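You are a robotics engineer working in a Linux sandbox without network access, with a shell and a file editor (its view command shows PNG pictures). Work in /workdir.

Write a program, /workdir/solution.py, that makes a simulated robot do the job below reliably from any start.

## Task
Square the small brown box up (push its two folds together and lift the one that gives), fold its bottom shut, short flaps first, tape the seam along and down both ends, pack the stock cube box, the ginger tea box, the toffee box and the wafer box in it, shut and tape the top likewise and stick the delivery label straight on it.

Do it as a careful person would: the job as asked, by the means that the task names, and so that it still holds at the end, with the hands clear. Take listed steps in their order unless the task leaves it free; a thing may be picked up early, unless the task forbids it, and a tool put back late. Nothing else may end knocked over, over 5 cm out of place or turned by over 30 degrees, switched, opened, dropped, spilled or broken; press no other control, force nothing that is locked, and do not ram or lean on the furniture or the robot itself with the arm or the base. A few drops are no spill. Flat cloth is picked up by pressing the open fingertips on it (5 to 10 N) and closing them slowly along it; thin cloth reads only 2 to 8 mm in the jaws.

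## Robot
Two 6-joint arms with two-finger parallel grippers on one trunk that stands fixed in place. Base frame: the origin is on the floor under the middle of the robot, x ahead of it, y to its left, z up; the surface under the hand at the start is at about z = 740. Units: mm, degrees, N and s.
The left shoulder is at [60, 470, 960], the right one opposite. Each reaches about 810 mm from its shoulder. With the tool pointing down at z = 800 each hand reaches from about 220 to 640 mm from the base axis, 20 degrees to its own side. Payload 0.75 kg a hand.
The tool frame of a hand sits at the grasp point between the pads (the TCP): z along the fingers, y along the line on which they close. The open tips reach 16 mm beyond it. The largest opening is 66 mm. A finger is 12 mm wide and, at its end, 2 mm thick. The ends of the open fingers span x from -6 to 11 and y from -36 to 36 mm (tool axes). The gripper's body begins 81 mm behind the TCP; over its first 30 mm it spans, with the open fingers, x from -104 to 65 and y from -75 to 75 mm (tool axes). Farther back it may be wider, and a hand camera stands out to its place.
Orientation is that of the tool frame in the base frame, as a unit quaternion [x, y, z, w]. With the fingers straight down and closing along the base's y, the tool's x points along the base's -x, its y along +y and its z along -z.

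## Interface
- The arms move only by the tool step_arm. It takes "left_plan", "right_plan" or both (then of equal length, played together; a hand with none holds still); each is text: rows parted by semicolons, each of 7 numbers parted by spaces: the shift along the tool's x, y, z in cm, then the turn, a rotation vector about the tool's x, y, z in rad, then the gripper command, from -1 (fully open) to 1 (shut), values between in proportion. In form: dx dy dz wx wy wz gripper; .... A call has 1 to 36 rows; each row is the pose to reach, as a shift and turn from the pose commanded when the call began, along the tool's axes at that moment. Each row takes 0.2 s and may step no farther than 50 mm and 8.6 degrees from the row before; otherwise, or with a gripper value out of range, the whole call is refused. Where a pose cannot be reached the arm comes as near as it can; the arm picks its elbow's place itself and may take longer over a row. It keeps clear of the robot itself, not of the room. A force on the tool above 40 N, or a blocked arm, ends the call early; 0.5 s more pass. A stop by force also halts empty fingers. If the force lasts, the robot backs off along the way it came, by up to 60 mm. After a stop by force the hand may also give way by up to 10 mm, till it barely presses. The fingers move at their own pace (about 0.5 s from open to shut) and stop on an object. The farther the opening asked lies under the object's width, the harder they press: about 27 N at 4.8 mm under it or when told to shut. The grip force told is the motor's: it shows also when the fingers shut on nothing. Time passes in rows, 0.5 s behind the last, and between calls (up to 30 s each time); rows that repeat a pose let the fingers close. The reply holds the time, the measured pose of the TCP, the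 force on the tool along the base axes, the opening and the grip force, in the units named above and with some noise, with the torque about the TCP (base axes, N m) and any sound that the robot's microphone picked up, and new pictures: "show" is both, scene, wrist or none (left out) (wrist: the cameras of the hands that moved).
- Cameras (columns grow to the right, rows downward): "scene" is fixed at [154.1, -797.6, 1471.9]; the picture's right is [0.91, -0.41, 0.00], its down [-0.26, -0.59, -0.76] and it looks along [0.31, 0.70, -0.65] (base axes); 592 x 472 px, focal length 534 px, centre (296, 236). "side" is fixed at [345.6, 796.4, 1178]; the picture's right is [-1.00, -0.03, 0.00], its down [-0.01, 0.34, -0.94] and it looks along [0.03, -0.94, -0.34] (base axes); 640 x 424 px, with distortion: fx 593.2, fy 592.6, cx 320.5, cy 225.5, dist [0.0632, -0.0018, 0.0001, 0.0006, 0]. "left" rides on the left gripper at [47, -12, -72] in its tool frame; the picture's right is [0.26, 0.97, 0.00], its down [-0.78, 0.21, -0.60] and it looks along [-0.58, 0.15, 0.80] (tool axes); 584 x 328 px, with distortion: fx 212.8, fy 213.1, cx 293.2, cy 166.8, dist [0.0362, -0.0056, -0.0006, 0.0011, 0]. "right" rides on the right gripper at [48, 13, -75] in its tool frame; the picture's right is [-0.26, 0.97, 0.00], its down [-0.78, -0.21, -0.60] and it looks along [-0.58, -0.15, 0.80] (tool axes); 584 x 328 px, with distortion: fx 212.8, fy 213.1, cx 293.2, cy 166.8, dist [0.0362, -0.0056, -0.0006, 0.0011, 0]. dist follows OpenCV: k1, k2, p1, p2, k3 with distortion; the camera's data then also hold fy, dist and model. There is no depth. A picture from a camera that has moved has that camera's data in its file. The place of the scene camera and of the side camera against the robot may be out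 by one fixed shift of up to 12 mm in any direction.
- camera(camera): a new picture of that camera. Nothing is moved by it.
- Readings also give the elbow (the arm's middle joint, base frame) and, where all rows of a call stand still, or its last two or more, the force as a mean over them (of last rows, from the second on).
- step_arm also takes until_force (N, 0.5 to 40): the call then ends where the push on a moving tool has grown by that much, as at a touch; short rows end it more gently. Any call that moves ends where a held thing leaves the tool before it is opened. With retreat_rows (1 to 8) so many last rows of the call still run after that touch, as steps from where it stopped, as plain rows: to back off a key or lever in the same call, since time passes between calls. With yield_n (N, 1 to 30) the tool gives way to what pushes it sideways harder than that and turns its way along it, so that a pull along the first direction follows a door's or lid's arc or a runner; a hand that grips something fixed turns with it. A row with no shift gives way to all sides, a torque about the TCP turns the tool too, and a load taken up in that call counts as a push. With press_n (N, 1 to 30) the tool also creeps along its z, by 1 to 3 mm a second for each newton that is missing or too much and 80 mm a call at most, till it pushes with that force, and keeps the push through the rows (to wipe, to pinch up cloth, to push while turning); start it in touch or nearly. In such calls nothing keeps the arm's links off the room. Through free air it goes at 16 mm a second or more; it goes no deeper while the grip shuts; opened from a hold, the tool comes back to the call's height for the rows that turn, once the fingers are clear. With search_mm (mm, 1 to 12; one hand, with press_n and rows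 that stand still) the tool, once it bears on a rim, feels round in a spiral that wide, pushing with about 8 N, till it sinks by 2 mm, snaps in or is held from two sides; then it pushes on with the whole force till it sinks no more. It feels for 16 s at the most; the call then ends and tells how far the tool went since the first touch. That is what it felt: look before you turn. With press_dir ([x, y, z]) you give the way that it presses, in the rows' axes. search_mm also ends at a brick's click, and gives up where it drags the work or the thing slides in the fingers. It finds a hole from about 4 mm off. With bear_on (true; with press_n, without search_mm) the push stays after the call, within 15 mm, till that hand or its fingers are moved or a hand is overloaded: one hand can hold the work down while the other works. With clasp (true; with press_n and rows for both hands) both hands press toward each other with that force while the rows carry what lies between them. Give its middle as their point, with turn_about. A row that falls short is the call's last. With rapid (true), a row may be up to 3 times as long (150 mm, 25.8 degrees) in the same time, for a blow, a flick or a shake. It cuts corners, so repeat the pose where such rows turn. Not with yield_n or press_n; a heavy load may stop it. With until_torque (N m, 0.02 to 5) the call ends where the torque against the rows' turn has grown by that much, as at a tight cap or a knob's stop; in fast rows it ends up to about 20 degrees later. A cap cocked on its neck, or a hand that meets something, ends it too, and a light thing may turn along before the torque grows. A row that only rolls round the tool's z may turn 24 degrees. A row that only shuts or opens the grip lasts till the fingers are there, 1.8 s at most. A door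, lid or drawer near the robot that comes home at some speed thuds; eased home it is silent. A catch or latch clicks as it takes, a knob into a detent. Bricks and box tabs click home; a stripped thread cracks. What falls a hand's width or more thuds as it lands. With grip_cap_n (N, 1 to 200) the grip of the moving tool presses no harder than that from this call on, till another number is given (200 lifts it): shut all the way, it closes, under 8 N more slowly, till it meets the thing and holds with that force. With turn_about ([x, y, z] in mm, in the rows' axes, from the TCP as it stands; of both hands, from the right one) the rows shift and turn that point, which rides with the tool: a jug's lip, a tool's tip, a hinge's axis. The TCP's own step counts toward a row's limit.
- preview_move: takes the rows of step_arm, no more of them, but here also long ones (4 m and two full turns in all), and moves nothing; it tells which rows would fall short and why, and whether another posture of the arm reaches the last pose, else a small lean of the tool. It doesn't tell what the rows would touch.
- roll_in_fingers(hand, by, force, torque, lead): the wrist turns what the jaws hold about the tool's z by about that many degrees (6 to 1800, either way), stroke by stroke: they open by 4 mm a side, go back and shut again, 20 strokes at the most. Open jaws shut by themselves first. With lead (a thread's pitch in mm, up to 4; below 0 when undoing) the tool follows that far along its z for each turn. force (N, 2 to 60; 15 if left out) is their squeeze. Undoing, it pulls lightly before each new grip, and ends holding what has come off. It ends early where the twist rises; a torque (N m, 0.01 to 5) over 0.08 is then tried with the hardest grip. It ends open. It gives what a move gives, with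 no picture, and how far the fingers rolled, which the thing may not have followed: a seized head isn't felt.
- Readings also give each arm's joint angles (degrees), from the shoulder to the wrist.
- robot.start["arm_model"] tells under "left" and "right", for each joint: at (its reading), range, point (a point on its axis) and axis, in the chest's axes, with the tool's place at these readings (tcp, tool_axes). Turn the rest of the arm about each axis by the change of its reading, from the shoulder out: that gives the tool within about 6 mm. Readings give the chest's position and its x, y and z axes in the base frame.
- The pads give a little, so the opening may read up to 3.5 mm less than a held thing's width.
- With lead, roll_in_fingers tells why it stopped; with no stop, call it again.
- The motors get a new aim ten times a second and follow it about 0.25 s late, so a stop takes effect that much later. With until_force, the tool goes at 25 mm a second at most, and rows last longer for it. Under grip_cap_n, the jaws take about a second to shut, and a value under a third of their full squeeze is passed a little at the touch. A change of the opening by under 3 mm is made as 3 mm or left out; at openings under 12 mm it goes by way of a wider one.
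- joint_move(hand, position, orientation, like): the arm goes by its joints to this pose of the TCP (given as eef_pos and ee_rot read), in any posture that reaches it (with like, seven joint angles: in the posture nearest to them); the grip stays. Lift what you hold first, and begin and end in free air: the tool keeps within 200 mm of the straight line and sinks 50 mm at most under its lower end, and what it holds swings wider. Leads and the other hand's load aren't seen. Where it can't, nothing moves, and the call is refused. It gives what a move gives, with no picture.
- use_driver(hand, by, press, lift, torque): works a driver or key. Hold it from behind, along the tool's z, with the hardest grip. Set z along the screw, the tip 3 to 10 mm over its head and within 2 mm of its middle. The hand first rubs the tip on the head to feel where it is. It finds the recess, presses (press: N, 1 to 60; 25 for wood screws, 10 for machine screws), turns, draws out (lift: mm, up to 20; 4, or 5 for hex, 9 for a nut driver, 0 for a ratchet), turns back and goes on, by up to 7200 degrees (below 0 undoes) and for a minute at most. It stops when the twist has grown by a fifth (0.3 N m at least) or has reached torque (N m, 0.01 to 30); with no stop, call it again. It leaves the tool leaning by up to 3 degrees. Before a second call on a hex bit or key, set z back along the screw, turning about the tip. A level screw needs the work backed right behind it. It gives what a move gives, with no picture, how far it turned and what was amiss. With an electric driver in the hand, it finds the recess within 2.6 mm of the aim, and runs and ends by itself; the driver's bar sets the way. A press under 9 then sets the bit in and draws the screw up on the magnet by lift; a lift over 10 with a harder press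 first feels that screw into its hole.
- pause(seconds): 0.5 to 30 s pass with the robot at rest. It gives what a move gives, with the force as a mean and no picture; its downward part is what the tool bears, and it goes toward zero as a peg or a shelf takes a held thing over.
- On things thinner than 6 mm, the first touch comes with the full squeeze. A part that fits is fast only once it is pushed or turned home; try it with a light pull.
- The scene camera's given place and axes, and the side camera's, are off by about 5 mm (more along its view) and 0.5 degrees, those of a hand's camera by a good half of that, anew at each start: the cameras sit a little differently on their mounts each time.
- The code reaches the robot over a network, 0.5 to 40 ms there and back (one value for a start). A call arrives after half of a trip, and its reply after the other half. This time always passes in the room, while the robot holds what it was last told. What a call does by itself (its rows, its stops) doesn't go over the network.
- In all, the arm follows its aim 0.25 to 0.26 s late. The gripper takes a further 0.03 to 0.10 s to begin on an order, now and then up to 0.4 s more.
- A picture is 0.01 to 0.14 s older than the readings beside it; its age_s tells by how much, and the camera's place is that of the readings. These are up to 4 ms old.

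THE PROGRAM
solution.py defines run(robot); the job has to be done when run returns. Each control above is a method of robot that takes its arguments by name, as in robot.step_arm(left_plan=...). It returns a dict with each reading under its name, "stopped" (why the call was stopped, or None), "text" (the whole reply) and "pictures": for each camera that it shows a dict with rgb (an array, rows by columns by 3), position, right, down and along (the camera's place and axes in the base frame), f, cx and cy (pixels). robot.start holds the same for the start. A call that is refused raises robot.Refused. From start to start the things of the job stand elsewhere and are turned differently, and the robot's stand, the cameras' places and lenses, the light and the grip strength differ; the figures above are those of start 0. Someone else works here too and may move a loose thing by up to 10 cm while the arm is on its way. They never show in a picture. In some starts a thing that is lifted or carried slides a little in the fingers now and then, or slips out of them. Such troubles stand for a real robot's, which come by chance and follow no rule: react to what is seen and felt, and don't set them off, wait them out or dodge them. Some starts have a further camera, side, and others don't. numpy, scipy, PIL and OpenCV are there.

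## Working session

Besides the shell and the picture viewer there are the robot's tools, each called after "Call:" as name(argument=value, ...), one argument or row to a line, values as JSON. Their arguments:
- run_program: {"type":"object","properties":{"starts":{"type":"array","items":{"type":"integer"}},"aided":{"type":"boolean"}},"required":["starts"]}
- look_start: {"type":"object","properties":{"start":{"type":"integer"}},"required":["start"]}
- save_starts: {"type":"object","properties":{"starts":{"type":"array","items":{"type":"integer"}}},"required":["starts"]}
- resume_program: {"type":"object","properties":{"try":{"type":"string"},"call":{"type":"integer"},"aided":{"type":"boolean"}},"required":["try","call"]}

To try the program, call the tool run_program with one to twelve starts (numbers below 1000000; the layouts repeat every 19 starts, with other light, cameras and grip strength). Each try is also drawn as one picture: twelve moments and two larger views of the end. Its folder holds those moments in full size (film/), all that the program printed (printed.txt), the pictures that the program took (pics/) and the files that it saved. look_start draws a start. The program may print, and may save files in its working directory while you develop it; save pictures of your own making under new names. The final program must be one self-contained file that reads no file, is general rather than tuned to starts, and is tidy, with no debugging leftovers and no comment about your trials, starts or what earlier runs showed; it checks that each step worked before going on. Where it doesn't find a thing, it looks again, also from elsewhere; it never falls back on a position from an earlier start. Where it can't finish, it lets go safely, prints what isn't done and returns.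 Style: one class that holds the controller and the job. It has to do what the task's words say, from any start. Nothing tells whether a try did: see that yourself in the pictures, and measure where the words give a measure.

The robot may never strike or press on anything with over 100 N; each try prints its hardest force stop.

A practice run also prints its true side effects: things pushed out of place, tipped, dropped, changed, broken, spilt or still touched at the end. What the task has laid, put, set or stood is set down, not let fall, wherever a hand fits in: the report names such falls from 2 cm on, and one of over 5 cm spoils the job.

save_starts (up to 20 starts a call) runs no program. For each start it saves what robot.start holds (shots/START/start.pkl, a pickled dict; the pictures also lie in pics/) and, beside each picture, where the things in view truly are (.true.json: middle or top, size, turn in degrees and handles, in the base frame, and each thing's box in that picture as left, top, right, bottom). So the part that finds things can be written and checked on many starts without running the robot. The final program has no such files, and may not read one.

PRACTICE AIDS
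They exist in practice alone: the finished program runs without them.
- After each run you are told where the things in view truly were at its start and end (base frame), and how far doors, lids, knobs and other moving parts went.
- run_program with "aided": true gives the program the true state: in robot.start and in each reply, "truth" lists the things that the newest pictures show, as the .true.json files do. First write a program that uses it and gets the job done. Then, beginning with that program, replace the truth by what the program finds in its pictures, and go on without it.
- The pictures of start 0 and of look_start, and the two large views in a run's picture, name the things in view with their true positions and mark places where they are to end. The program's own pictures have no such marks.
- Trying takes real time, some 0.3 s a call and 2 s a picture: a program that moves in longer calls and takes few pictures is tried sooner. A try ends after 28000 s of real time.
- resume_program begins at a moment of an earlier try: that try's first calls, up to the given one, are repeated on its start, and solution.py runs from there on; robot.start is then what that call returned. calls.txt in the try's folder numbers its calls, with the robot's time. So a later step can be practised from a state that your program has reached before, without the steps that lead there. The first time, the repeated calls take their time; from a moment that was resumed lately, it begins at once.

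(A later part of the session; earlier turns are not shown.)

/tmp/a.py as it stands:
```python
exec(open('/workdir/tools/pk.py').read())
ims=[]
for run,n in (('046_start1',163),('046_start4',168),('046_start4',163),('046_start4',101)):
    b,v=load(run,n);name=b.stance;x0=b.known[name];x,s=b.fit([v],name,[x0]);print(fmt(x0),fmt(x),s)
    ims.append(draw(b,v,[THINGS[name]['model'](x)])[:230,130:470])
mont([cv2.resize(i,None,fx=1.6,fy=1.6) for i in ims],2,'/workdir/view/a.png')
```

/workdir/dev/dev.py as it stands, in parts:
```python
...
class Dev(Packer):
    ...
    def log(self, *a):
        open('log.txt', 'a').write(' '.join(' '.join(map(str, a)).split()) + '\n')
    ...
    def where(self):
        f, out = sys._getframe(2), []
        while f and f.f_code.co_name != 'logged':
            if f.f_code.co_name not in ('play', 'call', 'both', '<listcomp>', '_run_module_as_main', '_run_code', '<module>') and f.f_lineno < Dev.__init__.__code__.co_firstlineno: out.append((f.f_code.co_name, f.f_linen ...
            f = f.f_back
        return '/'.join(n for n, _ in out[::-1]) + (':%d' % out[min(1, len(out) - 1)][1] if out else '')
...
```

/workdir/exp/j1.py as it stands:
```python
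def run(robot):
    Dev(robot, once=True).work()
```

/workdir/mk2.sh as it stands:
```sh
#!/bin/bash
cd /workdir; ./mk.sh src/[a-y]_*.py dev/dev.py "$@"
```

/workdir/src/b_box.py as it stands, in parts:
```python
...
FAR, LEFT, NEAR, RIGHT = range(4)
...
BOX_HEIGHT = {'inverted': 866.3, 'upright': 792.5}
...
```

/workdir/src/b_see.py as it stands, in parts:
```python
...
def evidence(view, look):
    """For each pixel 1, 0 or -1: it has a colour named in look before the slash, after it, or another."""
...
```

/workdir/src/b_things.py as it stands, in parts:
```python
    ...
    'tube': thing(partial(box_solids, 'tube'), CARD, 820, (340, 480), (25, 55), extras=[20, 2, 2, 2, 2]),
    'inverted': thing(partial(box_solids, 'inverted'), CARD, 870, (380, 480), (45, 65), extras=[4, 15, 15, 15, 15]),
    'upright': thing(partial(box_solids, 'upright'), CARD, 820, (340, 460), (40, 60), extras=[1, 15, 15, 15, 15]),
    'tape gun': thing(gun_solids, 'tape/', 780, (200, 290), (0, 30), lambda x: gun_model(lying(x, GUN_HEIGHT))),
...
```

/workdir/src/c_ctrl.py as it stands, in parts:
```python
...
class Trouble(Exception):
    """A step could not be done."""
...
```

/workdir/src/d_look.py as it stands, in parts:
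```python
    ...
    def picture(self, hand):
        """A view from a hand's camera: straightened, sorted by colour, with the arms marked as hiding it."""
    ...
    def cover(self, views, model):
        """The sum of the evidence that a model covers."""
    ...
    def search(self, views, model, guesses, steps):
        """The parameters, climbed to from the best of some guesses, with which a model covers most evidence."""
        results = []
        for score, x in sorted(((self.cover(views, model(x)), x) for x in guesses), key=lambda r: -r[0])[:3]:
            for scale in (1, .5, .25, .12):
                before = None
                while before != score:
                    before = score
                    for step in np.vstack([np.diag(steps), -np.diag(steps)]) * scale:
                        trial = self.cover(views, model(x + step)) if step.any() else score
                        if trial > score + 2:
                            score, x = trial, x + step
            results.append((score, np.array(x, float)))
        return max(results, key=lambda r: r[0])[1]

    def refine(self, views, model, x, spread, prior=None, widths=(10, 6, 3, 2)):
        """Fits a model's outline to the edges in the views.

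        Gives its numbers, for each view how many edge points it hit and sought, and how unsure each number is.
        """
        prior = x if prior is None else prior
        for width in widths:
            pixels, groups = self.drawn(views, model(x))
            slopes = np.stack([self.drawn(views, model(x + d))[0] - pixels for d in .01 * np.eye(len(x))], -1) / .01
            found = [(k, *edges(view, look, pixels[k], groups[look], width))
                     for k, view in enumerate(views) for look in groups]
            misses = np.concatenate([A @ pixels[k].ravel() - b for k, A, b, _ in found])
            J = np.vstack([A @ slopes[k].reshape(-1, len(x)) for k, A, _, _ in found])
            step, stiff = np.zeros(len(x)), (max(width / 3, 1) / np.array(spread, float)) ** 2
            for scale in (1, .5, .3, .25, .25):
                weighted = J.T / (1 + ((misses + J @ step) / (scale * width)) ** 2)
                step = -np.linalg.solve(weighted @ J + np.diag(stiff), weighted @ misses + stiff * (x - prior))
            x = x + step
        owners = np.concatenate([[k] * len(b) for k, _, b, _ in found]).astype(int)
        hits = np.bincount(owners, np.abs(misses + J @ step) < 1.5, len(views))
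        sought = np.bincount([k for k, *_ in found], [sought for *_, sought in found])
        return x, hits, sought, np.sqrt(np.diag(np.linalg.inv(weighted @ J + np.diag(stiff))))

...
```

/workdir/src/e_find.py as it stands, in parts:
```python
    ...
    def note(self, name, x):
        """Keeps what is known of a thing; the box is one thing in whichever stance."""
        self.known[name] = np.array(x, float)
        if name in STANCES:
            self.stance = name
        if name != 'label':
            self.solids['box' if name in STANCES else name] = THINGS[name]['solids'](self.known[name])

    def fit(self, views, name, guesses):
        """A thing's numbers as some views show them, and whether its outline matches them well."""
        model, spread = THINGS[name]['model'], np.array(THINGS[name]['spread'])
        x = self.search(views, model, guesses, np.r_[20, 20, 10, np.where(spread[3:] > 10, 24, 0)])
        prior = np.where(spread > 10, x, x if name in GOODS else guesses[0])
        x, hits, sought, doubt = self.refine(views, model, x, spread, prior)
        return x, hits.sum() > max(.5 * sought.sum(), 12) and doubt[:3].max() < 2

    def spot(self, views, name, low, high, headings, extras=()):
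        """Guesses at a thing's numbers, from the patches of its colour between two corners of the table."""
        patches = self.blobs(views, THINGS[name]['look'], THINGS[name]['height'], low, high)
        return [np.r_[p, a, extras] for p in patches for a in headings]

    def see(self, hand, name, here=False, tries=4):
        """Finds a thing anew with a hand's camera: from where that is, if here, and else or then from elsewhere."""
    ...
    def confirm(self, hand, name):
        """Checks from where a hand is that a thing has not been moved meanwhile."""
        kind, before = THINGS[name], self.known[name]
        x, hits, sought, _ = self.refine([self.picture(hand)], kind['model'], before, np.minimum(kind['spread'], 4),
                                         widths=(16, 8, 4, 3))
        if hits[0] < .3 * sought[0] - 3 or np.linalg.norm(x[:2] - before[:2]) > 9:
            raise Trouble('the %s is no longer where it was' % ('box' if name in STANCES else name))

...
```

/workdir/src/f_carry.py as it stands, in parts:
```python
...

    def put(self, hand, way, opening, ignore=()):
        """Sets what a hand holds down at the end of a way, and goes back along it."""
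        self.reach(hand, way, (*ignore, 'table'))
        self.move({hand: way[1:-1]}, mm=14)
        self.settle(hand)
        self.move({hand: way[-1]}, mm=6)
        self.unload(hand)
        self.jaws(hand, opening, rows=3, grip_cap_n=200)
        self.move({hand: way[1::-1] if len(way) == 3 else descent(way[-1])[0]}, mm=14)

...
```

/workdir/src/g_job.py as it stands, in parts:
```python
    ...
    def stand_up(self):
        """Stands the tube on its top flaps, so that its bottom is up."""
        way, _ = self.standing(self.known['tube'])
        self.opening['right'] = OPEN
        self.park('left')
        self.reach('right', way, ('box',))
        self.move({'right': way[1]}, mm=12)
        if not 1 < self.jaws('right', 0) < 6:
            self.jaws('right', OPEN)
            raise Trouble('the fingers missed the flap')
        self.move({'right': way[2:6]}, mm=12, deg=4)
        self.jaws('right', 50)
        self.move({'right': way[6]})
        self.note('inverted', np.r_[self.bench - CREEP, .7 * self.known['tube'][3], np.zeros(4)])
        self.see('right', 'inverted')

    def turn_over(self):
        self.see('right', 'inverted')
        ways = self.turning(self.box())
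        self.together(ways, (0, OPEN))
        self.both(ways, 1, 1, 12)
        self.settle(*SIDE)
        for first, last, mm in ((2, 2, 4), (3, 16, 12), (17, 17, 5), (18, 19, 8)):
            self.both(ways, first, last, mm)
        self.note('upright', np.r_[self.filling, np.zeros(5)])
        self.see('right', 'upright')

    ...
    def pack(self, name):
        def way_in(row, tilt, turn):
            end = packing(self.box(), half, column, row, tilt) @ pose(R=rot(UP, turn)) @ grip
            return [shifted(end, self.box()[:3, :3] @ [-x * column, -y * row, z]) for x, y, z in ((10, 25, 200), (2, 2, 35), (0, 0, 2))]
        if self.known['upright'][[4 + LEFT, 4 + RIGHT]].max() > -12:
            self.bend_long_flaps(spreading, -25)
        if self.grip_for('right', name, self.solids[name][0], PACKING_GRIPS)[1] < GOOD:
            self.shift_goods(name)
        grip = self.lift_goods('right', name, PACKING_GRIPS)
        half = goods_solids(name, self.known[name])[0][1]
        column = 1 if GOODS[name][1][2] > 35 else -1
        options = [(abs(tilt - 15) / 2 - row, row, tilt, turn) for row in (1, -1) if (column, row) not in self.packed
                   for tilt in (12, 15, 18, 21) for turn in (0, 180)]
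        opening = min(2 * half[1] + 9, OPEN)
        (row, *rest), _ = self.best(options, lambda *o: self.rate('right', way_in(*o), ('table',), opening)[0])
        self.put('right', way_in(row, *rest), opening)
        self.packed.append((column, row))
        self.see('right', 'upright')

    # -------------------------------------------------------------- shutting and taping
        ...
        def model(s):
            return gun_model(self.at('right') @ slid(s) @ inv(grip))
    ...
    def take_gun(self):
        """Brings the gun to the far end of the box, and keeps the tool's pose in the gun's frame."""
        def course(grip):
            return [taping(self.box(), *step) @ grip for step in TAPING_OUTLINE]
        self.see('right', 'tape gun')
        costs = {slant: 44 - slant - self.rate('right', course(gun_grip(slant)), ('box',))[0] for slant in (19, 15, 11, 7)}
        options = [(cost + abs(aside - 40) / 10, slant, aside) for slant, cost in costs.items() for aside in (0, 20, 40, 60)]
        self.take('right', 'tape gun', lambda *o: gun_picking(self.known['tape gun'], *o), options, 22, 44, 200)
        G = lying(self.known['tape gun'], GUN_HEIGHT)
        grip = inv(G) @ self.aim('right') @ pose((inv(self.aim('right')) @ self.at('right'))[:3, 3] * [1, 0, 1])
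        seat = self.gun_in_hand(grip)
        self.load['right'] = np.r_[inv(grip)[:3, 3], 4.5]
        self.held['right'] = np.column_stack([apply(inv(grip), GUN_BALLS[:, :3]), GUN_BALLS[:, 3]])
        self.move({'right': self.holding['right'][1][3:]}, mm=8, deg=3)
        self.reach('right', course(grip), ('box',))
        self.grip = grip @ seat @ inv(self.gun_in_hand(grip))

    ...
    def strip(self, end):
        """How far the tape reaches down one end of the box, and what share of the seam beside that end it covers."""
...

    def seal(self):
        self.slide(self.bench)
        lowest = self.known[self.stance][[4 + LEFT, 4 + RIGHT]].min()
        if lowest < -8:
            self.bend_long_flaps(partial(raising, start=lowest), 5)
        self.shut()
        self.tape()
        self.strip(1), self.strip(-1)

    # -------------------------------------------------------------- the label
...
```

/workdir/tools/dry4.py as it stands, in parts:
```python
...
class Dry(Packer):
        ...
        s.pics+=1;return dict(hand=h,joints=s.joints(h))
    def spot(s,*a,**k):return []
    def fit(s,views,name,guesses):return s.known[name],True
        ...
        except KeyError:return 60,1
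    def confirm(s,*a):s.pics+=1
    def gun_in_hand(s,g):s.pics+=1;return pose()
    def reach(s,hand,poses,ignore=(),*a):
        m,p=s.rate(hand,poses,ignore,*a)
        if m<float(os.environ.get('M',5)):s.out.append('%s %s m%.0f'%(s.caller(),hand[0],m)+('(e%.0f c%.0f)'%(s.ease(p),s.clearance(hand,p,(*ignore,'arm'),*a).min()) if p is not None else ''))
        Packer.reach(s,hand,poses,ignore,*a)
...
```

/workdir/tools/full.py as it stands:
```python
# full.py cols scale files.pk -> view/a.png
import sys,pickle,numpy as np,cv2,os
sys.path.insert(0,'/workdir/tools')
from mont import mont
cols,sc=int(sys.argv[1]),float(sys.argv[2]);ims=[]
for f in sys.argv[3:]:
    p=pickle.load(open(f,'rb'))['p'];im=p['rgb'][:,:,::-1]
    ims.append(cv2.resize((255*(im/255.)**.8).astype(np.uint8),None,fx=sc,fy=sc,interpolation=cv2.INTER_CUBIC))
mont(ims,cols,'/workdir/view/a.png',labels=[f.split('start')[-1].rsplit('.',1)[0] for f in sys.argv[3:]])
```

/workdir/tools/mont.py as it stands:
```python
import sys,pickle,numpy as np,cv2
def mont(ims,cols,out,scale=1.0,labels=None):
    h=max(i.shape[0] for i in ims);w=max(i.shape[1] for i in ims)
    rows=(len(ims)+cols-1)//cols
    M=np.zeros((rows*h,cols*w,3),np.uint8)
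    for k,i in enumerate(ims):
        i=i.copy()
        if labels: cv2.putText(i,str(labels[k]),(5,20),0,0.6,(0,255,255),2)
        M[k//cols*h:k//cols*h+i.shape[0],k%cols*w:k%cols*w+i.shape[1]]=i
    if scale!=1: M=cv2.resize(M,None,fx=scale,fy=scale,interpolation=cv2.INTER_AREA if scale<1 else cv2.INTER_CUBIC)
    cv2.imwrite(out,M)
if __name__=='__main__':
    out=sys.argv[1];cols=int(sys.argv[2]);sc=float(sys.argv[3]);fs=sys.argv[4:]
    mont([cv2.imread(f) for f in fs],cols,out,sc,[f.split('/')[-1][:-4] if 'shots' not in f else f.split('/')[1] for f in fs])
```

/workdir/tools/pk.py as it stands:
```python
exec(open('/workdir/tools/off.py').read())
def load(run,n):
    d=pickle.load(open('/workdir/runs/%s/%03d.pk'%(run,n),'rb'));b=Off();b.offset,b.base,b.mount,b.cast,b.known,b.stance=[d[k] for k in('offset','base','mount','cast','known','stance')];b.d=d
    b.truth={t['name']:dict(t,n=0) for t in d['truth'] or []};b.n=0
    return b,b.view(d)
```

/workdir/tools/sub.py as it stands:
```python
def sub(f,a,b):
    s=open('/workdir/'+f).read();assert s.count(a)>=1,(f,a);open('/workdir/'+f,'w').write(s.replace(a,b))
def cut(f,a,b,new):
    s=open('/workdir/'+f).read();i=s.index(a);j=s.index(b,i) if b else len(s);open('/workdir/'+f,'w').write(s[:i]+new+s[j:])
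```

```bash
cd /workdir && python3 - <<'EOF'
exec(open('/workdir/tools/sub.py').read())
sub('src/d_look.py','''with which a model covers most evidence."""''','''with which a model covers most evidence.

        Those from the fifth on are the angles of flaps, which may hardly show: they change only for a clear gain.
        """''')
sub('src/d_look.py',"if trial > score + 2:","if trial > score + 2 + 6 * np.abs(step[4:]).sum():")
sub('src/b_things.py',"extras=[4, 15, 15, 15, 15]","extras=[4, 3, 3, 3, 3]")
sub('src/b_things.py',"extras=[1, 15, 15, 15, 15]","extras=[1, 3, 3, 3, 3]")
cut('src/e_find.py',"        x = self.search(views, model, guesses, np.r_[20","        x, hits, sought, doubt","""        steps = np.r_[20, 20, 10, [0, 24, 24, 24, 24] if name in BOX_HEIGHT else np.where(spread[3:] > 10, 24, 0)]
        x = self.search(views, model, guesses, steps)
        prior = x
""")
sub('src/e_find.py',"        prior = x\n        x, hits, sought, doubt = self.refine(views, model, x, spread, prior)","        x, hits, sought, doubt = self.refine(views, model, x, spread)")
sub('src/g_job.py',"options, 22, 44, 200)","options, 22, 44, 100)")
sub('src/g_job.py',"""        self.put('right', way_in(row, *rest), opening)
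        self.packed.append((column, row))
        self.see('right', 'upright')
""","""        self.put('right', way_in(row, *rest), opening, 'upright')
        middle = self.known['upright'][:2]
        if not self.spot([self.picture('right')], name, middle - [110, 75], middle + [110, 75], [0]):
            raise Trouble('the %s is not in the box' % name)
        self.packed.append((column, row))
""")
sub('src/g_job.py',"        if self.known['upright'][[4 + LEFT, 4 + RIGHT]].max() > -12:","        if self.see('right', 'upright')[[4 + LEFT, 4 + RIGHT]].mean() > -10:")
sub('src/g_job.py',"        self.note('upright', np.r_[self.filling, np.zeros(5)])\n        self.see('right', 'upright')","        self.note('upright', np.r_[self.filling, np.zeros(5)])\n        self.see('right', 'upright')")
sub('src/f_carry.py','''opening, ignore=()):
        """Sets what a hand holds down at the end of a way, and goes back along it."""
        self.reach(hand, way, (*ignore, 'table'))
''','''opening, into=None):
        """Sets what a hand holds down at the end of a way, and goes back along it."""
        self.reach(hand, way, ('table',))
        if into:
            self.confirm(hand, into)
''')
sub('src/g_job.py',"    def seal(self):\n","    def seal(self):\n        self.see('right', self.stance)\n")
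sub('src/g_job.py',"self.known['tube'][3], np.zeros(4)])\n        self.see('right', 'inverted')","self.known['tube'][3], np.zeros(4)])\n        self.see('right', 'inverted')")
sub('tools/dry4.py',"def spot(s,*a,**k):return []","def spot(s,*a,**k):return [0]")
sub('src/g_job.py',"        self.strip(1), self.strip(-1)\n","        self.log('STRIP', *self.strip(1), *self.strip(-1))\n")
sub('tools/dry4.py',"    def confirm(s,*a)","    def log(s,*a):pass\n    def confirm(s,*a)")
sub('lg','($1=="SAW"||$1=="MARK")','($1!~/^[0-9]+$/)')
EOF
./mk2.sh exp/j1.py; python3 /tmp/a.py; python3 tools/dry4.py 0 1 2>&1 | tail -30
```

```text
[377 -231 -2 -0 4 -25 -2 -25] [378 -230 -2 -0 2 -43 -2 -27] True
[375 -233 -1 -0 0 -25 4 -25] [375 -229 -0 -1 0 -40 28 5] True
[370 -235 0 0 0 0 0 0] [375 -233 -1 -0 0 3 0 1] True
[380 -150 -8 3 85 43 85 -2] [368 -146 -8 3 85 43 85 -2] True
0 t1002 n322 p65 cpu9 | 
1 t952 n306 p63 cpu9 | 
```

```bash
cd /workdir && sed -i "s/\](x)\])\[:230/](x)],True)[:230/; s/,('046_start4',163),('046_start4',101)//" /tmp/a.py && python3 /tmp/a.py
```

```text
[377 -231 -2 -0 4 -25 -2 -25] [378 -230 -2 -0 2 -43 -2 -27] True
[375 -233 -1 -0 0 -25 4 -25] [375 -229 -0 -1 0 -40 28 5] True
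```

View /workdir/view/a.png

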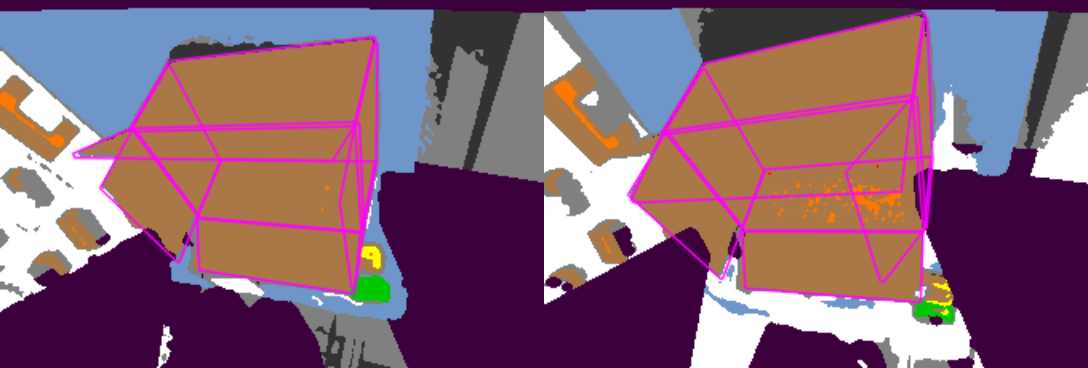

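```bash
cd /workdir && python3 - <<'EOF'
exec(open('/workdir/tools/sub.py').read())
sub('src/d_look.py',"if trial > score + 2 + 6 * np.abs(step[4:]).sum():","if trial > score + 2:")
sub('src/d_look.py',"""        results = []
        for score, x in sorted(((self.cover(views, model(x)), x) for x in guesses)""","""        def worth(x):
            return self.cover(views, model(x)) - np.minimum(40 * np.abs(x - guesses[0])[4:], 350).sum()
        results = []
        for score, x in sorted(((worth(x), x) for x in guesses)""")
sub('src/d_look.py',"trial = self.cover(views, model(x + step)) if","trial = worth(x + step) if")
EOF
./mk2.sh exp/j1.py; python3 /tmp/a.py; python3 tools/dry4.py 0 2>&1 | tail -30
```

```text
[377 -231 -2 -0 4 -25 -2 -25] [377 -231 -2 -0 2 -26 -2 -28] True
[375 -233 -1 -0 0 -25 4 -25] [375 -229 -0 -1 0 -26 2 23] True
0 t1002 n322 p65 cpu9 | 
```

Call:
run_program(
  starts=[1,4,10,5],
  aided=true,
)

```text
start 1: the program ran to its end; ended at 171 s after 57 calls; force stops 0; side effects: none; picture: runs/052_start1/film.png
truly, at the start (base frame, mm): stock cube box middle [301.0, 81.0, 755.0], turned 11.0 degrees; small brown box inside top [327.0, -147.0, 818.0], turned -64.0 degrees; ginger tea box middle [289.0, 215.0, 760.0], turned 27.0 degrees; toffee box middle [429.0, 60.0, 756.0], turned 164.0 degrees; wafer box middle [425.0, 203.0, 759.0], turned 168.0 degrees; delivery label middle [573.0, 167.0, 815.0], turned -78.0 degrees; small brown box left wall middle [352.0, -96.0, 748.0], turned to 2.0 degrees (shut 90.0, open 0.0); small brown box back wall middle [432.0, -263.0, 751.0], turned to 178.0 degrees (shut 90.0, open 0.0); small brown box front bottom flap middle [288.0, -166.0, 742.0], turned to 0.0 degrees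 (shut 90.0, open 0.0); small brown box front top flap middle [448.0, -90.0, 742.0], turned to 0.0 degrees (shut 90.0, open 0.0); small brown box left bottom flap middle [276.0, -133.0, 748.0], turned to 0.0 degrees (shut 90.0, open 0.0); small brown box left top flap middle [429.0, -60.0, 748.0], turned to 0.0 degrees (shut 90.0, open 0.0); small brown box back bottom flap middle [352.0, -302.0, 751.0], turned to 0.0 degrees (shut 90.0, open 0.0); small brown box back top flap middle [513.0, -225.0, 751.0], turned to 0.0 degrees (shut 90.0, open 0.0); small brown box right wall middle [448.0, -295.0, 744.0], turned to 2.0 degrees (shut 90.0, open 0.0); small brown box right bottom flap middle [371.0, -332.0, 744.0], turned to -0.0 degrees (shut 90.0, open 0.0)
truly, at the end (base frame, mm): small brown box middle [368.0, -128.0, 742.0], turned -64.0 degrees; stock cube box middle [301.0, 81.0, 755.0], turned 11.0 degrees; small brown box inside top [327.0, -147.0, 818.0], turned -64.0 degrees; ginger tea box middle [289.0, 215.0, 760.0], turned 27.0 degrees; toffee box middle [429.0, 60.0, 756.0], turned 164.0 degrees; wafer box middle [425.0, 203.0, 759.0], turned 168.0 degrees; delivery label middle [573.0, 167.0, 815.0], turned -78.0 degrees; small brown box right wall middle [448.0, -295.0, 744.0], turned to 2.0 degrees (shut 90.0, open 0.0); small brown box back wall middle [432.0, -263.0, 751.0], turned to 178.0 degrees (shut 90.0, open 0.0); small brown box left wall middle [352.0, -96.0, 748.0], turned to 2.0 degrees (shut 90.0, open 0.0); small brown box left top flap middle [429.0, -60.0, 748.0], turned to 0.0 degrees (shut 90.0, open 0.0); small brown box right top flap middle [524.0, -258.0, 744.0], turned to -0.0 degrees (shut 90.0, open 0.0); small brown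 box right bottom flap middle [371.0, -332.0, 744.0], turned to -0.0 degrees (shut 90.0, open 0.0); small brown box back top flap middle [513.0, -225.0, 751.0], turned to 0.0 degrees (shut 90.0, open 0.0); small brown box back bottom flap middle [352.0, -302.0, 751.0], turned to 0.0 degrees (shut 90.0, open 0.0); small brown box front top flap middle [448.0, -90.0, 742.0], turned to 0.0 degrees (shut 90.0, open 0.0)
truly, parts that move: small brown box left wall turns from 90 (shut) to 0 (open) degrees: 2 at the start, 2 to 2 on the way, 2 at the end; small brown box back wall turns from 90 (shut) to 0 (open) degrees: 178 at the start, 178 to 178 on the way, 178 at the end; small brown box front bottom flap turns from 90 (shut) to 0 (open) degrees: 0 at the start, 0 to 0 on the way, 0 at the end; small brown box front top flap turns from 90 (shut) to 0 (open) degrees: 0 at the start, 0 to 0 on the way, 0 at the end; small brown box left bottom flap turns from 90 (shut) to 0 (open) degrees: 0 at the start, 0 to 0 on the way, 0 at the end; small brown box left top flap turns from 90 (shut) to 0 (open) degrees: 0 at the start, 0 to 0 on the way, 0 at the end; small brown box back bottom flap turns from 90 (shut) to 0 (open) degrees: 0 at the start, 0 to 0 on the way, 0 at the end; small brown box back top flap turns from 90 (shut) to 0 (open) degrees: 0 at the start, 0 to 0 on the way, 0 at the end
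Could not square the box: the box is no longer where it was.

start 4: the program ran to its end; ended at 521 s after 179 calls; force stops 0; side effects: none; picture: runs/052_start4/film.png
truly, at the start (base frame, mm): small brown box middle [401.0, -155.0, 742.0], turned -88.0 degrees; stock cube box middle [257.0, 144.0, 755.0], turned -22.0 degrees; small brown box inside top [356.0, -157.0, 818.0], turned -88.0 degrees; ginger tea box middle [259.0, 260.0, 760.0], turned 14.0 degrees; toffee box middle [431.0, 62.0, 756.0], turned 32.0 degrees; wafer box middle [412.0, 204.0, 759.0], turned -18.0 degrees; delivery label middle [546.0, 127.0, 815.0], turned -71.0 degrees; small brown box left wall middle [399.0, -120.0, 748.0], turned to 2.0 degrees (shut 90.0, open 0.0); small brown box left bottom flap middle [315.0, -124.0, 748.0], turned to 0.0 degrees (shut 90.0, open 0.0); small brown box front bottom flap middle [312.0, -159.0, 742.0], turned to 0.0 degrees (shut 90.0, open 0.0); small brown box left top flap middle [484.0, -117.0, 748.0], turned to 0.0 degrees (shut 90.0, open 0.0); small brown box front top flap middle [490.0, -152.0, 742.0], turned to 0.0 degrees (shut 90.0, open 0.0); small brown box back wall middle [407.0, -305.0, 751.0], turned to 178.0 degrees (shut 90.0, open 0.0); small brown box back bottom flap middle [318.0, -309.0, 751.0], turned to 0.0 degrees (shut 90.0, open 0.0); small brown box back top flap middle [496.0, -302.0, 751.0], turned to 0.0 degrees (shut 90.0, open 0.0); label feeder middle [570.0, 135.0, 777.0], turned -71.0 degrees
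truly, at the end (base frame, mm): small brown box middle [370.0, -157.0, 792.0], turned -1.0 degrees; stock cube box middle [243.0, 51.0, 755.0], turned -16.0 degrees; small brown box inside top [369.0, -234.0, 748.0], turned -1.0 degrees; ginger tea box middle [259.0, 260.0, 760.0], turned 14.0 degrees; toffee box middle [431.0, 62.0, 756.0], turned 32.0 degrees; wafer box middle [412.0, 204.0, 759.0], turned -18.0 degrees; delivery label middle [546.0, 127.0, 815.0], turned -71.0 degrees; small brown box back top flap middle [369.0, -328.0, 878.0], turned to -25.5 degrees (shut 90.0, open 0.0); small brown box left top flap middle [258.0, -232.0, 877.0], turned to -0.0 degrees (shut 90.0, open 0.0); small brown box back wall middle [369.0, -311.0, 792.0], turned to 90.5 degrees (shut 90.0, open 0.0); small brown box left wall middle [258.0, -232.0, 792.0], turned to 89.5 degrees (shut 90.0, open 0.0); red tape gun middle [420.0, -493.0, 769.0], turned 0.0 degrees; small brown box front top flap middle [371.0, -143.0, 878.0], turned to -22.1 degrees (shut 90.0, open 0.0); label feeder middle [570.0, 135.0, 777.0], turned -71.0 degrees; small brown box right top flap middle [481.0, -236.0, 877.0], turned to 0.0 degrees (shut 90.0, open 0.0); small brown box back bottom flap middle [370.0, -273.0, 742.0], turned to 90.2 degrees (shut 90.0, open 0.0)
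truly, parts that move: small brown box left wall turns from 90 (shut) to 0 (open) degrees: 2 at the start, 2 to 89.5 on the way, 89.5 at the end; small brown box left bottom flap turns from 90 (shut) to 0 (open) degrees: 0 at the start, 0 to 124.3 on the way, 89.9 at the end; small brown box front bottom flap turns from 90 (shut) to 0 (open) degrees: 0 at the start, -1.3 to 90.3 on the way, 90.2 at the end; small brown box left top flap turns from 90 (shut) to 0 (open) degrees: 0 at the start, 0 to 0 on the way, -0 at the end; small brown box front top flap turns from 90 (shut) to 0 (open) degrees: 0 at the start, -22.1 to 2.7 on the way, -22.1 at the end; small brown box back wall turns from 90 (shut) to 0 (open) degrees: 178 at the start, 90.5 to 178 on the way, 90.5 at the end; small brown box back bottom flap turns from 90 (shut) to 0 (open) degrees: 0 at the start, -11 to 90.3 on the way, 90.2 at the end; small brown box back top flap turns from 90 (shut) to 0 (open) degrees: 0 at the start, -25.5 to 2.1 on the way, -25.5 at the end
Could not pack the stock cube box: the stock cube box is no longer where it was.

start 10: the program ran to its end; ended at 569 s after 198 calls; force stops 0; side effects: order cubes is still touched; picture: runs/052_start10/film.png
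truly, at the start (base frame, mm): small brown box middle [375.0, -153.0, 742.0], turned -73.0 degrees; stock cube box middle [352.0, 87.0, 755.0], turned -107.0 degrees; small brown box inside top [332.0, -166.0, 818.0], turned -73.0 degrees; ginger tea box middle [336.0, 238.0, 760.0], turned -14.0 degrees; toffee box middle [447.0, 103.0, 756.0], turned 51.0 degrees; wafer box middle [561.0, -25.0, 759.0], turned -152.0 degrees; delivery label middle [570.0, 118.0, 815.0], turned -63.0 degrees; small brown box back bottom flap middle [333.0, -322.0, 751.0], turned to 0.0 degrees (shut 90.0, open 0.0); small brown box back wall middle [418.0, -297.0, 751.0], turned to 178.0 degrees (shut 90.0, open 0.0); small brown box front bottom flap middle [290.0, -179.0, 742.0], turned to 0.0 degrees (shut 90.0, open 0.0); small brown box left bottom flap middle [283.0, -144.0, 748.0], turned to 0.0 degrees (shut 90.0, open 0.0); small brown box left wall middle [365.0, -120.0, 748.0], turned to 2.0 degrees (shut 90.0, open 0.0); small brown box right bottom flap middle [346.0, -355.0, 744.0], turned to -0.0 degrees (shut 90.0, open 0.0); small brown box right wall middle [428.0, -331.0, 744.0], turned to 2.0 degrees (shut 90.0, open 0.0); small brown box back top flap middle [503.0, -272.0, 751.0], turned to 0.0 degrees (shut 90.0, open 0.0); small brown box front top flap middle [460.0, -128.0, 742.0], turned to 0.0 degrees (shut 90.0, open 0.0)
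truly, at the end (base frame, mm): small brown box middle [378.0, -160.0, 792.0], turned -2.0 degrees; stock cube box middle [296.0, -7.0, 858.0], turned 15.0 degrees; small brown box inside top [375.0, -237.0, 748.0], turned -2.0 degrees; ginger tea box middle [336.0, 238.0, 760.0], turned -14.0 degrees; toffee box middle [447.0, 103.0, 756.0], turned 51.0 degrees; wafer box middle [561.0, -25.0, 759.0], turned -152.0 degrees; delivery label middle [570.0, 118.0, 815.0], turned -63.0 degrees; small brown box front top flap middle [378.0, -146.0, 878.0], turned to -21.8 degrees (shut 90.0, open 0.0); small brown box left top flap middle [263.0, -233.0, 877.0], turned to 0.0 degrees (shut 90.0, open 0.0); small brown box left wall middle [263.0, -233.0, 792.0], turned to 89.8 degrees (shut 90.0, open 0.0); small brown box front bottom flap middle [376.0, -198.0, 742.0], turned to 90.2 degrees (shut 90.0, open 0.0); small brown box left bottom flap middle [302.0, -234.0, 746.0], turned to 89.9 degrees (shut 90.0, open 0.0); small brown box right top flap middle [487.0, -241.0, 877.0], turned to 0.0 degrees (shut 90.0, open 0.0); small brown box back bottom flap middle [374.0, -275.0, 742.0], turned to 90.2 degrees (shut 90.0, open 0.0); small brown box right wall middle [487.0, -241.0, 792.0], turned to 89.8 degrees (shut 90.0, open 0.0); small brown box back wall middle [373.0, -313.0, 792.0], turned to 90.2 degrees (shut 90.0, open 0.0)
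truly, parts that move: small brown box back bottom flap turns from 90 (shut) to 0 (open) degrees: 0 at the start, -9.7 to 90.3 on the way, 90.2 at the end; small brown box back wall turns from 90 (shut) to 0 (open) degrees: 178 at the start, 90.2 to 178 on the way, 90.2 at the end; small brown box front bottom flap turns from 90 (shut) to 0 (open) degrees: 0 at the start, -0.7 to 90.3 on the way, 90.2 at the end; small brown box left bottom flap turns from 90 (shut) to 0 (open) degrees: 0 at the start, 0 to 127.3 on the way, 89.9 at the end; small brown box left wall turns from 90 (shut) to 0 (open) degrees: 2 at the start, 2 to 89.8 on the way, 89.8 at the end; small brown box right bottom flap turns from 90 (shut) to 0 (open) degrees: -0 at the start, -0 to 126.2 on the way, 89.9 at the end; small brown box right wall turns from 90 (shut) to 0 (open) degrees: 2 at the start, 2 to 89.8 on the way, 89.8 at the end; small brown box back top flap turns from 90 (shut) to 0 (open) degrees: 0 at the start, -25 to 2.5 on the way, -25 at the end
Could not pack the stock cube box: the right hand cannot get at its work.

start 5: the program ran to its end; ended at 817 s after 302 calls; force stops 0; side effects: order wafers is still touched; picture: runs/052_start5/film.png
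truly, at the start (base frame, mm): small brown box middle [322.0, -156.0, 742.0], turned -75.0 degrees; stock cube box middle [264.0, 54.0, 755.0], turned -14.0 degrees; small brown box inside top [279.0, -168.0, 818.0], turned -75.0 degrees; ginger tea box middle [252.0, 188.0, 760.0], turned -7.0 degrees; toffee box middle [401.0, 119.0, 756.0], turned 4.0 degrees; wafer box middle [391.0, 267.0, 759.0], turned -93.0 degrees; delivery label middle [526.0, 86.0, 815.0], turned -72.0 degrees; small brown box left wall middle [313.0, -122.0, 748.0], turned to 2.0 degrees (shut 90.0, open 0.0); label feeder middle [551.0, 94.0, 777.0], turned -72.0 degrees; small brown box left bottom flap middle [231.0, -144.0, 748.0], turned to 0.0 degrees (shut 90.0, open 0.0); small brown box left top flap middle [395.0, -100.0, 748.0], turned to 0.0 degrees (shut 90.0, open 0.0); small brown box front bottom flap middle [236.0, -179.0, 742.0], turned to 0.0 degrees (shut 90.0, open 0.0); small brown box front top flap middle [408.0, -132.0, 742.0], turned to 0.0 degrees (shut 90.0, open 0.0); small brown box back wall middle [361.0, -300.0, 751.0], turned to 178.0 degrees (shut 90.0, open 0.0); small brown box back bottom flap middle [276.0, -324.0, 751.0], turned to 0.0 degrees (shut 90.0, open 0.0); small brown box back top flap middle [447.0, -277.0, 751.0], turned to 0.0 degrees (shut 90.0, open 0.0)
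truly, at the end (base frame, mm): small brown box middle [378.0, -149.0, 792.0], turned -1.0 degrees; stock cube box middle [334.0, -191.0, 762.0], turned -2.0 degrees; small brown box inside top [376.0, -226.0, 748.0], turned -1.0 degrees; ginger tea box middle [415.0, -262.0, 768.0], turned -1.0 degrees; toffee box middle [335.0, -262.0, 781.0], turned -174.0 degrees; wafer box middle [294.0, -8.0, 863.0], turned 15.0 degrees; delivery label middle [526.0, 86.0, 815.0], turned -72.0 degrees; small brown box front top flap middle [379.0, -133.0, 878.0], turned to -25.1 degrees (shut 90.0, open 0.0); small brown box left top flap middle [265.0, -223.0, 877.0], turned to -0.0 degrees (shut 90.0, open 0.0); small brown box left wall middle [265.0, -223.0, 792.0], turned to 89.6 degrees (shut 90.0, open 0.0); small brown box front bottom flap middle [377.0, -187.0, 742.0], turned to 90.2 degrees (shut 90.0, open 0.0); small brown box left bottom flap middle [303.0, -224.0, 746.0], turned to 89.9 degrees (shut 90.0, open 0.0); small brown box right top flap middle [488.0, -229.0, 877.0], turned to 0.2 degrees (shut 90.0, open 0.0); label feeder middle [551.0, 94.0, 777.0], turned -72.0 degrees; small brown box back bottom flap middle [376.0, -265.0, 742.0], turned to 90.2 degrees (shut 90.0, open 0.0); small brown box right wall middle [489.0, -229.0, 792.0], turned to 89.6 degrees (shut 90.0, open 0.0)
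truly, parts that move: small brown box left wall turns from 90 (shut) to 0 (open) degrees: 2 at the start, 2 to 90.9 on the way, 89.6 at the end; small brown box left bottom flap turns from 90 (shut) to 0 (open) degrees: 0 at the start, 0 to 131.7 on the way, 89.9 at the end; small brown box left top flap turns from 90 (shut) to 0 (open) degrees: 0 at the start, 0 to 0 on the way, -0 at the end; small brown box front bottom flap turns from 90 (shut) to 0 (open) degrees: 0 at the start, -2.6 to 90.3 on the way, 90.2 at the end; small brown box front top flap turns from 90 (shut) to 0 (open) degrees: 0 at the start, -25.1 to 2.1 on the way, -25.1 at the end; small brown box back wall turns from 90 (shut) to 0 (open) degrees: 178 at the start, 89.1 to 178 on the way, 90.4 at the end; small brown box back bottom flap turns from 90 (shut) to 0 (open) degrees: 0 at the start, -11.8 to 90.3 on the way, 90.2 at the end; small brown box back top flap turns from 90 (shut) to 0 (open) degrees: 0 at the start, -25.7 to 1.8 on the way, -25.7 at the end
Could not pack the wafer box: the right hand cannot get at its work.
```

```bash
cd /workdir && grep -hE "STRIP|snap" runs/052_start*/log.txt | cut -c1-100; ./lg 052_start1 51 58 travel | cut -c1-200; ./lg 052_start4 170 180 travel| cut -c1-200;  ./lg 052_start10 188 198 travel| cut -c1-200
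```

```text
> 135 heard: snap
STRIP 59 0.2727272727272727 69 1.0
> 136 heard: snap
STRIP 44 0.0 64 1.0
> 132 heard: snap, rip
> 139 heard: rip, snap
STRIP 9 0.5454545454545454 44 0.5454545454545454
fit 52 see/fit:1047 [ 400.1 -198.3 -64.8] hits [154] of [193] doubt 0.3
SAW flat [400 -198 -65] error [0 -3 0]
fit 56 confirm:1303 [ 393.1 -205.3 -63.7] hits [95] of [133] doubt 0.5
TROUBLE 56 square the box Trouble('the box is no longer where it was') ['square:1303', 'confirm:1059']
170 bend_long_flaps:1363 | L [381 -133 974] e[1 1 -5] F[-6 7 -1] | R [376 -331 976] e[0 -1 -2] F[0 0 -3] | btf -26 ftf -22 | small [370 -157 792] y-1 t90
fit 172 bend_long_flaps/see/fit:1047 [ 377.3 -229.4 -0.6 -0.1 1.7 -29.1 -0.3 -25. ] hits [106] of [115] doubt 0.5
SAW upright [377 -229 -1 0 2 -29 0 -25] error [8 5 0]
fit 174 shift_goods/lift_goods/take/see/fit:1047 [264. 145.1 -21.7 0. ] hits [58] of [60] doubt 0.4
SAW stock cube box [264 145 -22 0] error [7 1 0]
176 shift_goods/lift_goods/take:1143 | L [262 149 809] e[0 3 -1] F[1 -1 2] | stock [248 87 755] y-14 t0
177 shift_goods/lift_goods/take/settle:1144 | L [260 148 807] e[-2 1 -3] F[0 0 2] | stock [243 51 755] y-16 t0
fit 178 shift_goods/lift_goods/take/confirm:1145 [264. 145.1 -21.7 0. ] hits [0] of [86] doubt 4.0
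TROUBLE 178 pack the stock cube box Trouble('the stock cube box is no longer where it was') ['pack:1377', 'shift_goods:1207', 'lift_goods:1184', 'take:1145', 'confirm:1059']
fit 190 lift_goods/take/see/fit:1047 [310.5 1.6 15.4 0. ] hits [62] of [62] doubt 0.3
SAW stock cube box [311 2 15 0] error [2 4 0]
192 lift_goods/take:1143 | R [299 -2 808] e[-2 0 -1] F[-1 1 2] w65.8
193 lift_goods/take/settle:1144 | R [300 -2 808] e[-1 0 -1] F[1 2 2] w65.8
fit 194 lift_goods/take/confirm:1145 [310.8 1.2 15.4 0. ] hits [86] of [89] doubt 0.2
195 lift_goods/take:1146 | R [304 -1 766] e[-2 -1 -1] F[-3 -5 2] w65.8
196 lift_goods/take/jaws:1147 | R [307 2 766] e[1 1 -1] F[-1 0 2] w45.1 | stock [309 0 755] y15 t0
197 lift_goods:1188 | R [293 -5 869] e[-2 -2 -8] F[0 -1 -3] w45.1 | stock [296 -7 858] y15 t1
TROUBLE 197 pack the stock cube box Trouble('the right hand cannot get at its work') ['pack:1385', 'put:1156', 'reach:869']
```

```bash
cd /workdir && grep -E "pack/put|pack/lift_goods/take/jaws|MARK [5-9]" runs/052_start5/log.txt | grep -v "travel.*| *$" | sed -E 's/ t=[0-9]+//; s/pack\///; s/\/move//' | cut -c1-200
```

```text
MARK 5 call 166
183 lift_goods/take/jaws:1147 | R [267 54 762] e[-2 -0 -5] F[-1 -3 0] w45.1 |
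185 put/reach/travel:872 | R [265 -192 1264] e[1 1 -1] F[-1 1 1] w45.1 | | stock [268 -190 1259] y4 t54
186 put/reach/travel:872 | R [349 -217 973] e[1 1 -2] F[-0 1 1] w45.1 | | stock [347 -218 967] y-2 t15
fit 187 put/confirm:1158 [ 376.8 -234.6 -2. -0.6 -0.8 -22.9 -1. 15.5] hits [51] of [146] doubt 1.1
188 put:1159 | R [340 -194 809] e[-0 0 -2] F[1 1 3] w45.1 | | stock [337 -196 802] y-2 t15
189 put/settle:1160 | R [340 -193 808] e[-1 1 -2] F[2 1 2] w45.1 | | small [378 -160 792] y-2 t90
190 put:1161 | R [339 -192 778] e[0 1 0] F[0 -2 7] w45.1 | | small [379 -154 792] y-2 t87 | stock [336 -193 771] y-2 t16
191 put/jaws:1163 | R [338 -191 777] e[-0 1 -0] F[2 0 3] w57.4 | | stock [335 -190 764] y0 t3
192 put:1164 | R [347 -217 971] e[-0 1 -4] F[-1 0 -3] w57.4 | | small [378 -150 792] y-1 t90 | stock [334 -192 762] y-1 t0
MARK 6 call 193
225 lift_goods/take/jaws:1147 | R [308 3 773] e[-2 0 -5] F[3 3 9] w51.1 | | ginge [305 -2 760] y-165 t0
227 put/reach/travel:872 | R [388 -140 997] e[1 1 -4] F[4 5 0] w50.7 | | ginge [390 -146 985] y-46 t4
228 put/reach/travel:872 | R [409 -226 983] e[1 0 -4] F[4 4 -0] w50.7 | | ginge [412 -234 971] y-2 t19
fit 229 put/confirm:1158 [ 374.8 -225.9 -1. -0.6 -1.8 -30. 2.6 -22.9] hits [108] of [161] doubt 0.7
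230 put:1159 | R [415 -250 820] e[-0 -0 -2] F[1 1 1] w50.7 | | ginge [417 -258 807] y-2 t19
231 put/settle:1160 | R [416 -250 819] e[0 -1 -2] F[1 1 1] w50.7 |
232 put:1161 | R [418 -252 788] e[0 -0 -0] F[-0 1 3] w50.7 | | ginge [419 -260 775] y-2 t19
233 put/jaws:1163 | R [418 -253 787] e[1 -1 -2] F[0 0 2] w60.7 | | ginge [417 -262 767] y0 t0
234 put:1164 | R [408 -225 982] e[-0 1 -5] F[0 -0 -2] w60.7 |
MARK 7 call 235
262 lift_goods/take/jaws:1147 | R [309 -1 763] e[-4 -2 -6] F[-2 -2 2] w47.4 | | toffe [309 -5 756] y-164 t0
264 put/reach/travel:872 | R [409 -245 1083] e[1 1 -1] F[0 -0 2] w47.4 | | toffe [412 -251 1077] y-175 t27
265 put/reach/travel:872 | R [349 -226 977] e[1 1 -1] F[1 1 1] w47.4 | | toffe [350 -232 971] y179 t21
fit 266 put/confirm:1158 [ 378.9 -219.9 -1.3 -0.5 1.1 -37.6 0.2 5.2] hits [18] of [66] doubt 2.8
267 put:1159 | R [340 -250 813] e[-0 1 -0] F[0 1 2] w47.4 | | ginge [415 -262 768] y0 t6 | toffe [339 -256 807] y179 t21
268 put/settle:1160 | R [340 -250 812] e[-0 -0 -1] F[-1 0 3] w47.4 |
269 put:1161 | R [341 -254 786] e[3 -2 5] F[0 -2 15] w48.1 | | toffe [336 -259 785] y-172 t33
270 put/jaws:1163 | R [342 -255 782] e[4 -3 2] F[1 -2 7] w58.5 | | stock [335 -190 762] y-1 t3 | toffe [336 -261 781] y-174 t29
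271 put:1164 | R [349 -227 975] e[-0 0 -3] F[-0 -1 -2] w59.2 | | stock [334 -191 762] y-2 t0 | toffe [335 -262 781] y-174 t31
MARK 8 call 272
300 lift_goods/take/jaws:1147 | R [303 -1 775] e[2 1 -1] F[-2 -3 3] w50.0 |
```

```bash
cd /workdir && ./lt 052_start5 122 142 'travel|put' | cut -c1-150; ./lt 052_start10 127 131 'travel|put'| cut -c1-150; ./lt 052_start4 126 129 'travel|put'| cut -c1-150; python3 - <<'EOF'
import pickle,glob,os
L=[]
for s in (5,10):
    L+=[f for f in sorted(glob.glob('/workdir/runs/052_start%d/*.pk'%s)) if 'strip' in pickle.load(open(f,'rb'))['where']]
os.system('python3 /workdir/tools/full.py 2 1 '+' '.join(L))
EOF
```

```text
122 tape/take_gun:1470 F[-1 1 -7] w21.8 red t [383 -594 913] y13 t51
fit 126 tape/take_gun/gun_in_hand:1472 [ 0.6 3.3 -2.2] hits [49] of [85] doubt 0.2
127 F[6 2 -6] w21.8 phi 89 t86 [135 -16 -13] fk [137 0 -10]
128 F[10 1 -5] w21.8 phi 85 t87 [125 -16 -12] fk [123 -3 -10]
129 F[3 0 -8] w21.8 phi 85 t87 [125 -17 32] fk [121 -4 36] < rip
130 F[12 0 5] w25.2 phi 85 t89 [117 -9 60] fk [78 0 69] < rip
131 tape/tape_far:1488 L [405 -71 934] F[2 -2 14] small [297 -41 866] y176 t90 red t [483 -150 1057] y169 t91
132 F[4 1 3] w21.8 phi 105 t89 [-98 -3 66] fk [-92 4 64] < snap, rip
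133 F[1 3 1] w21.8 phi 62 t90 [-129 0 65] fk [-124 4 68] < rip, rip
134 F[1 0 2] w21.8 phi 28 t89 [-127 -2 63] fk [-126 3 66]
135 F[0 1 6] w24.1 phi 14 t88 [-93 -1 63] fk [-107 6 36] < rip
136 F[-2 0 7] w26.3 phi 35 t86 [-62 -5 65] fk [-99 13 33] < rip, rip
137 tape:1501 F[1 1 -2] w24.4 red t [163 -105 1066] y-15 t84 < rip
138 tape:1502 L [414 13 1007] F[4 -5 0] < rip, snap
127 F[11 0 -6] w22.0 phi 86 t92 [122 -5 -11] fk [123 -6 -10]
128 F[5 0 -8] w22.0 phi 85 t92 [122 -3 32] fk [121 -5 33] < rip
129 F[7 2 3] w21.7 phi 104 t93 [48 1 66] fk [52 4 66] < rip, rip, rip
130 tape/tape_far:1488 L [428 -80 936] F[3 -1 14]
131 F[5 2 3] w21.7 phi 105 t92 [-98 1 67] fk [-94 3 65] < rip, rip, rip, rip
fit 126 tape/take_gun/gun_in_hand:1472 [ 0.9 2. -1.4] hits [42] of [83] doubt 0.2
127 F[4 1 -3] w21.8 phi 89 t90 [128 -5 -7] fk [138 -3 -8]
128 F[10 -1 -4] w22.2 phi 84 t91 [119 -7 -11] fk [123 -7 -10]
129 F[5 -1 -8] w22.2 phi 84 t91 [119 -6 33] fk [121 -5 35] < rip
```

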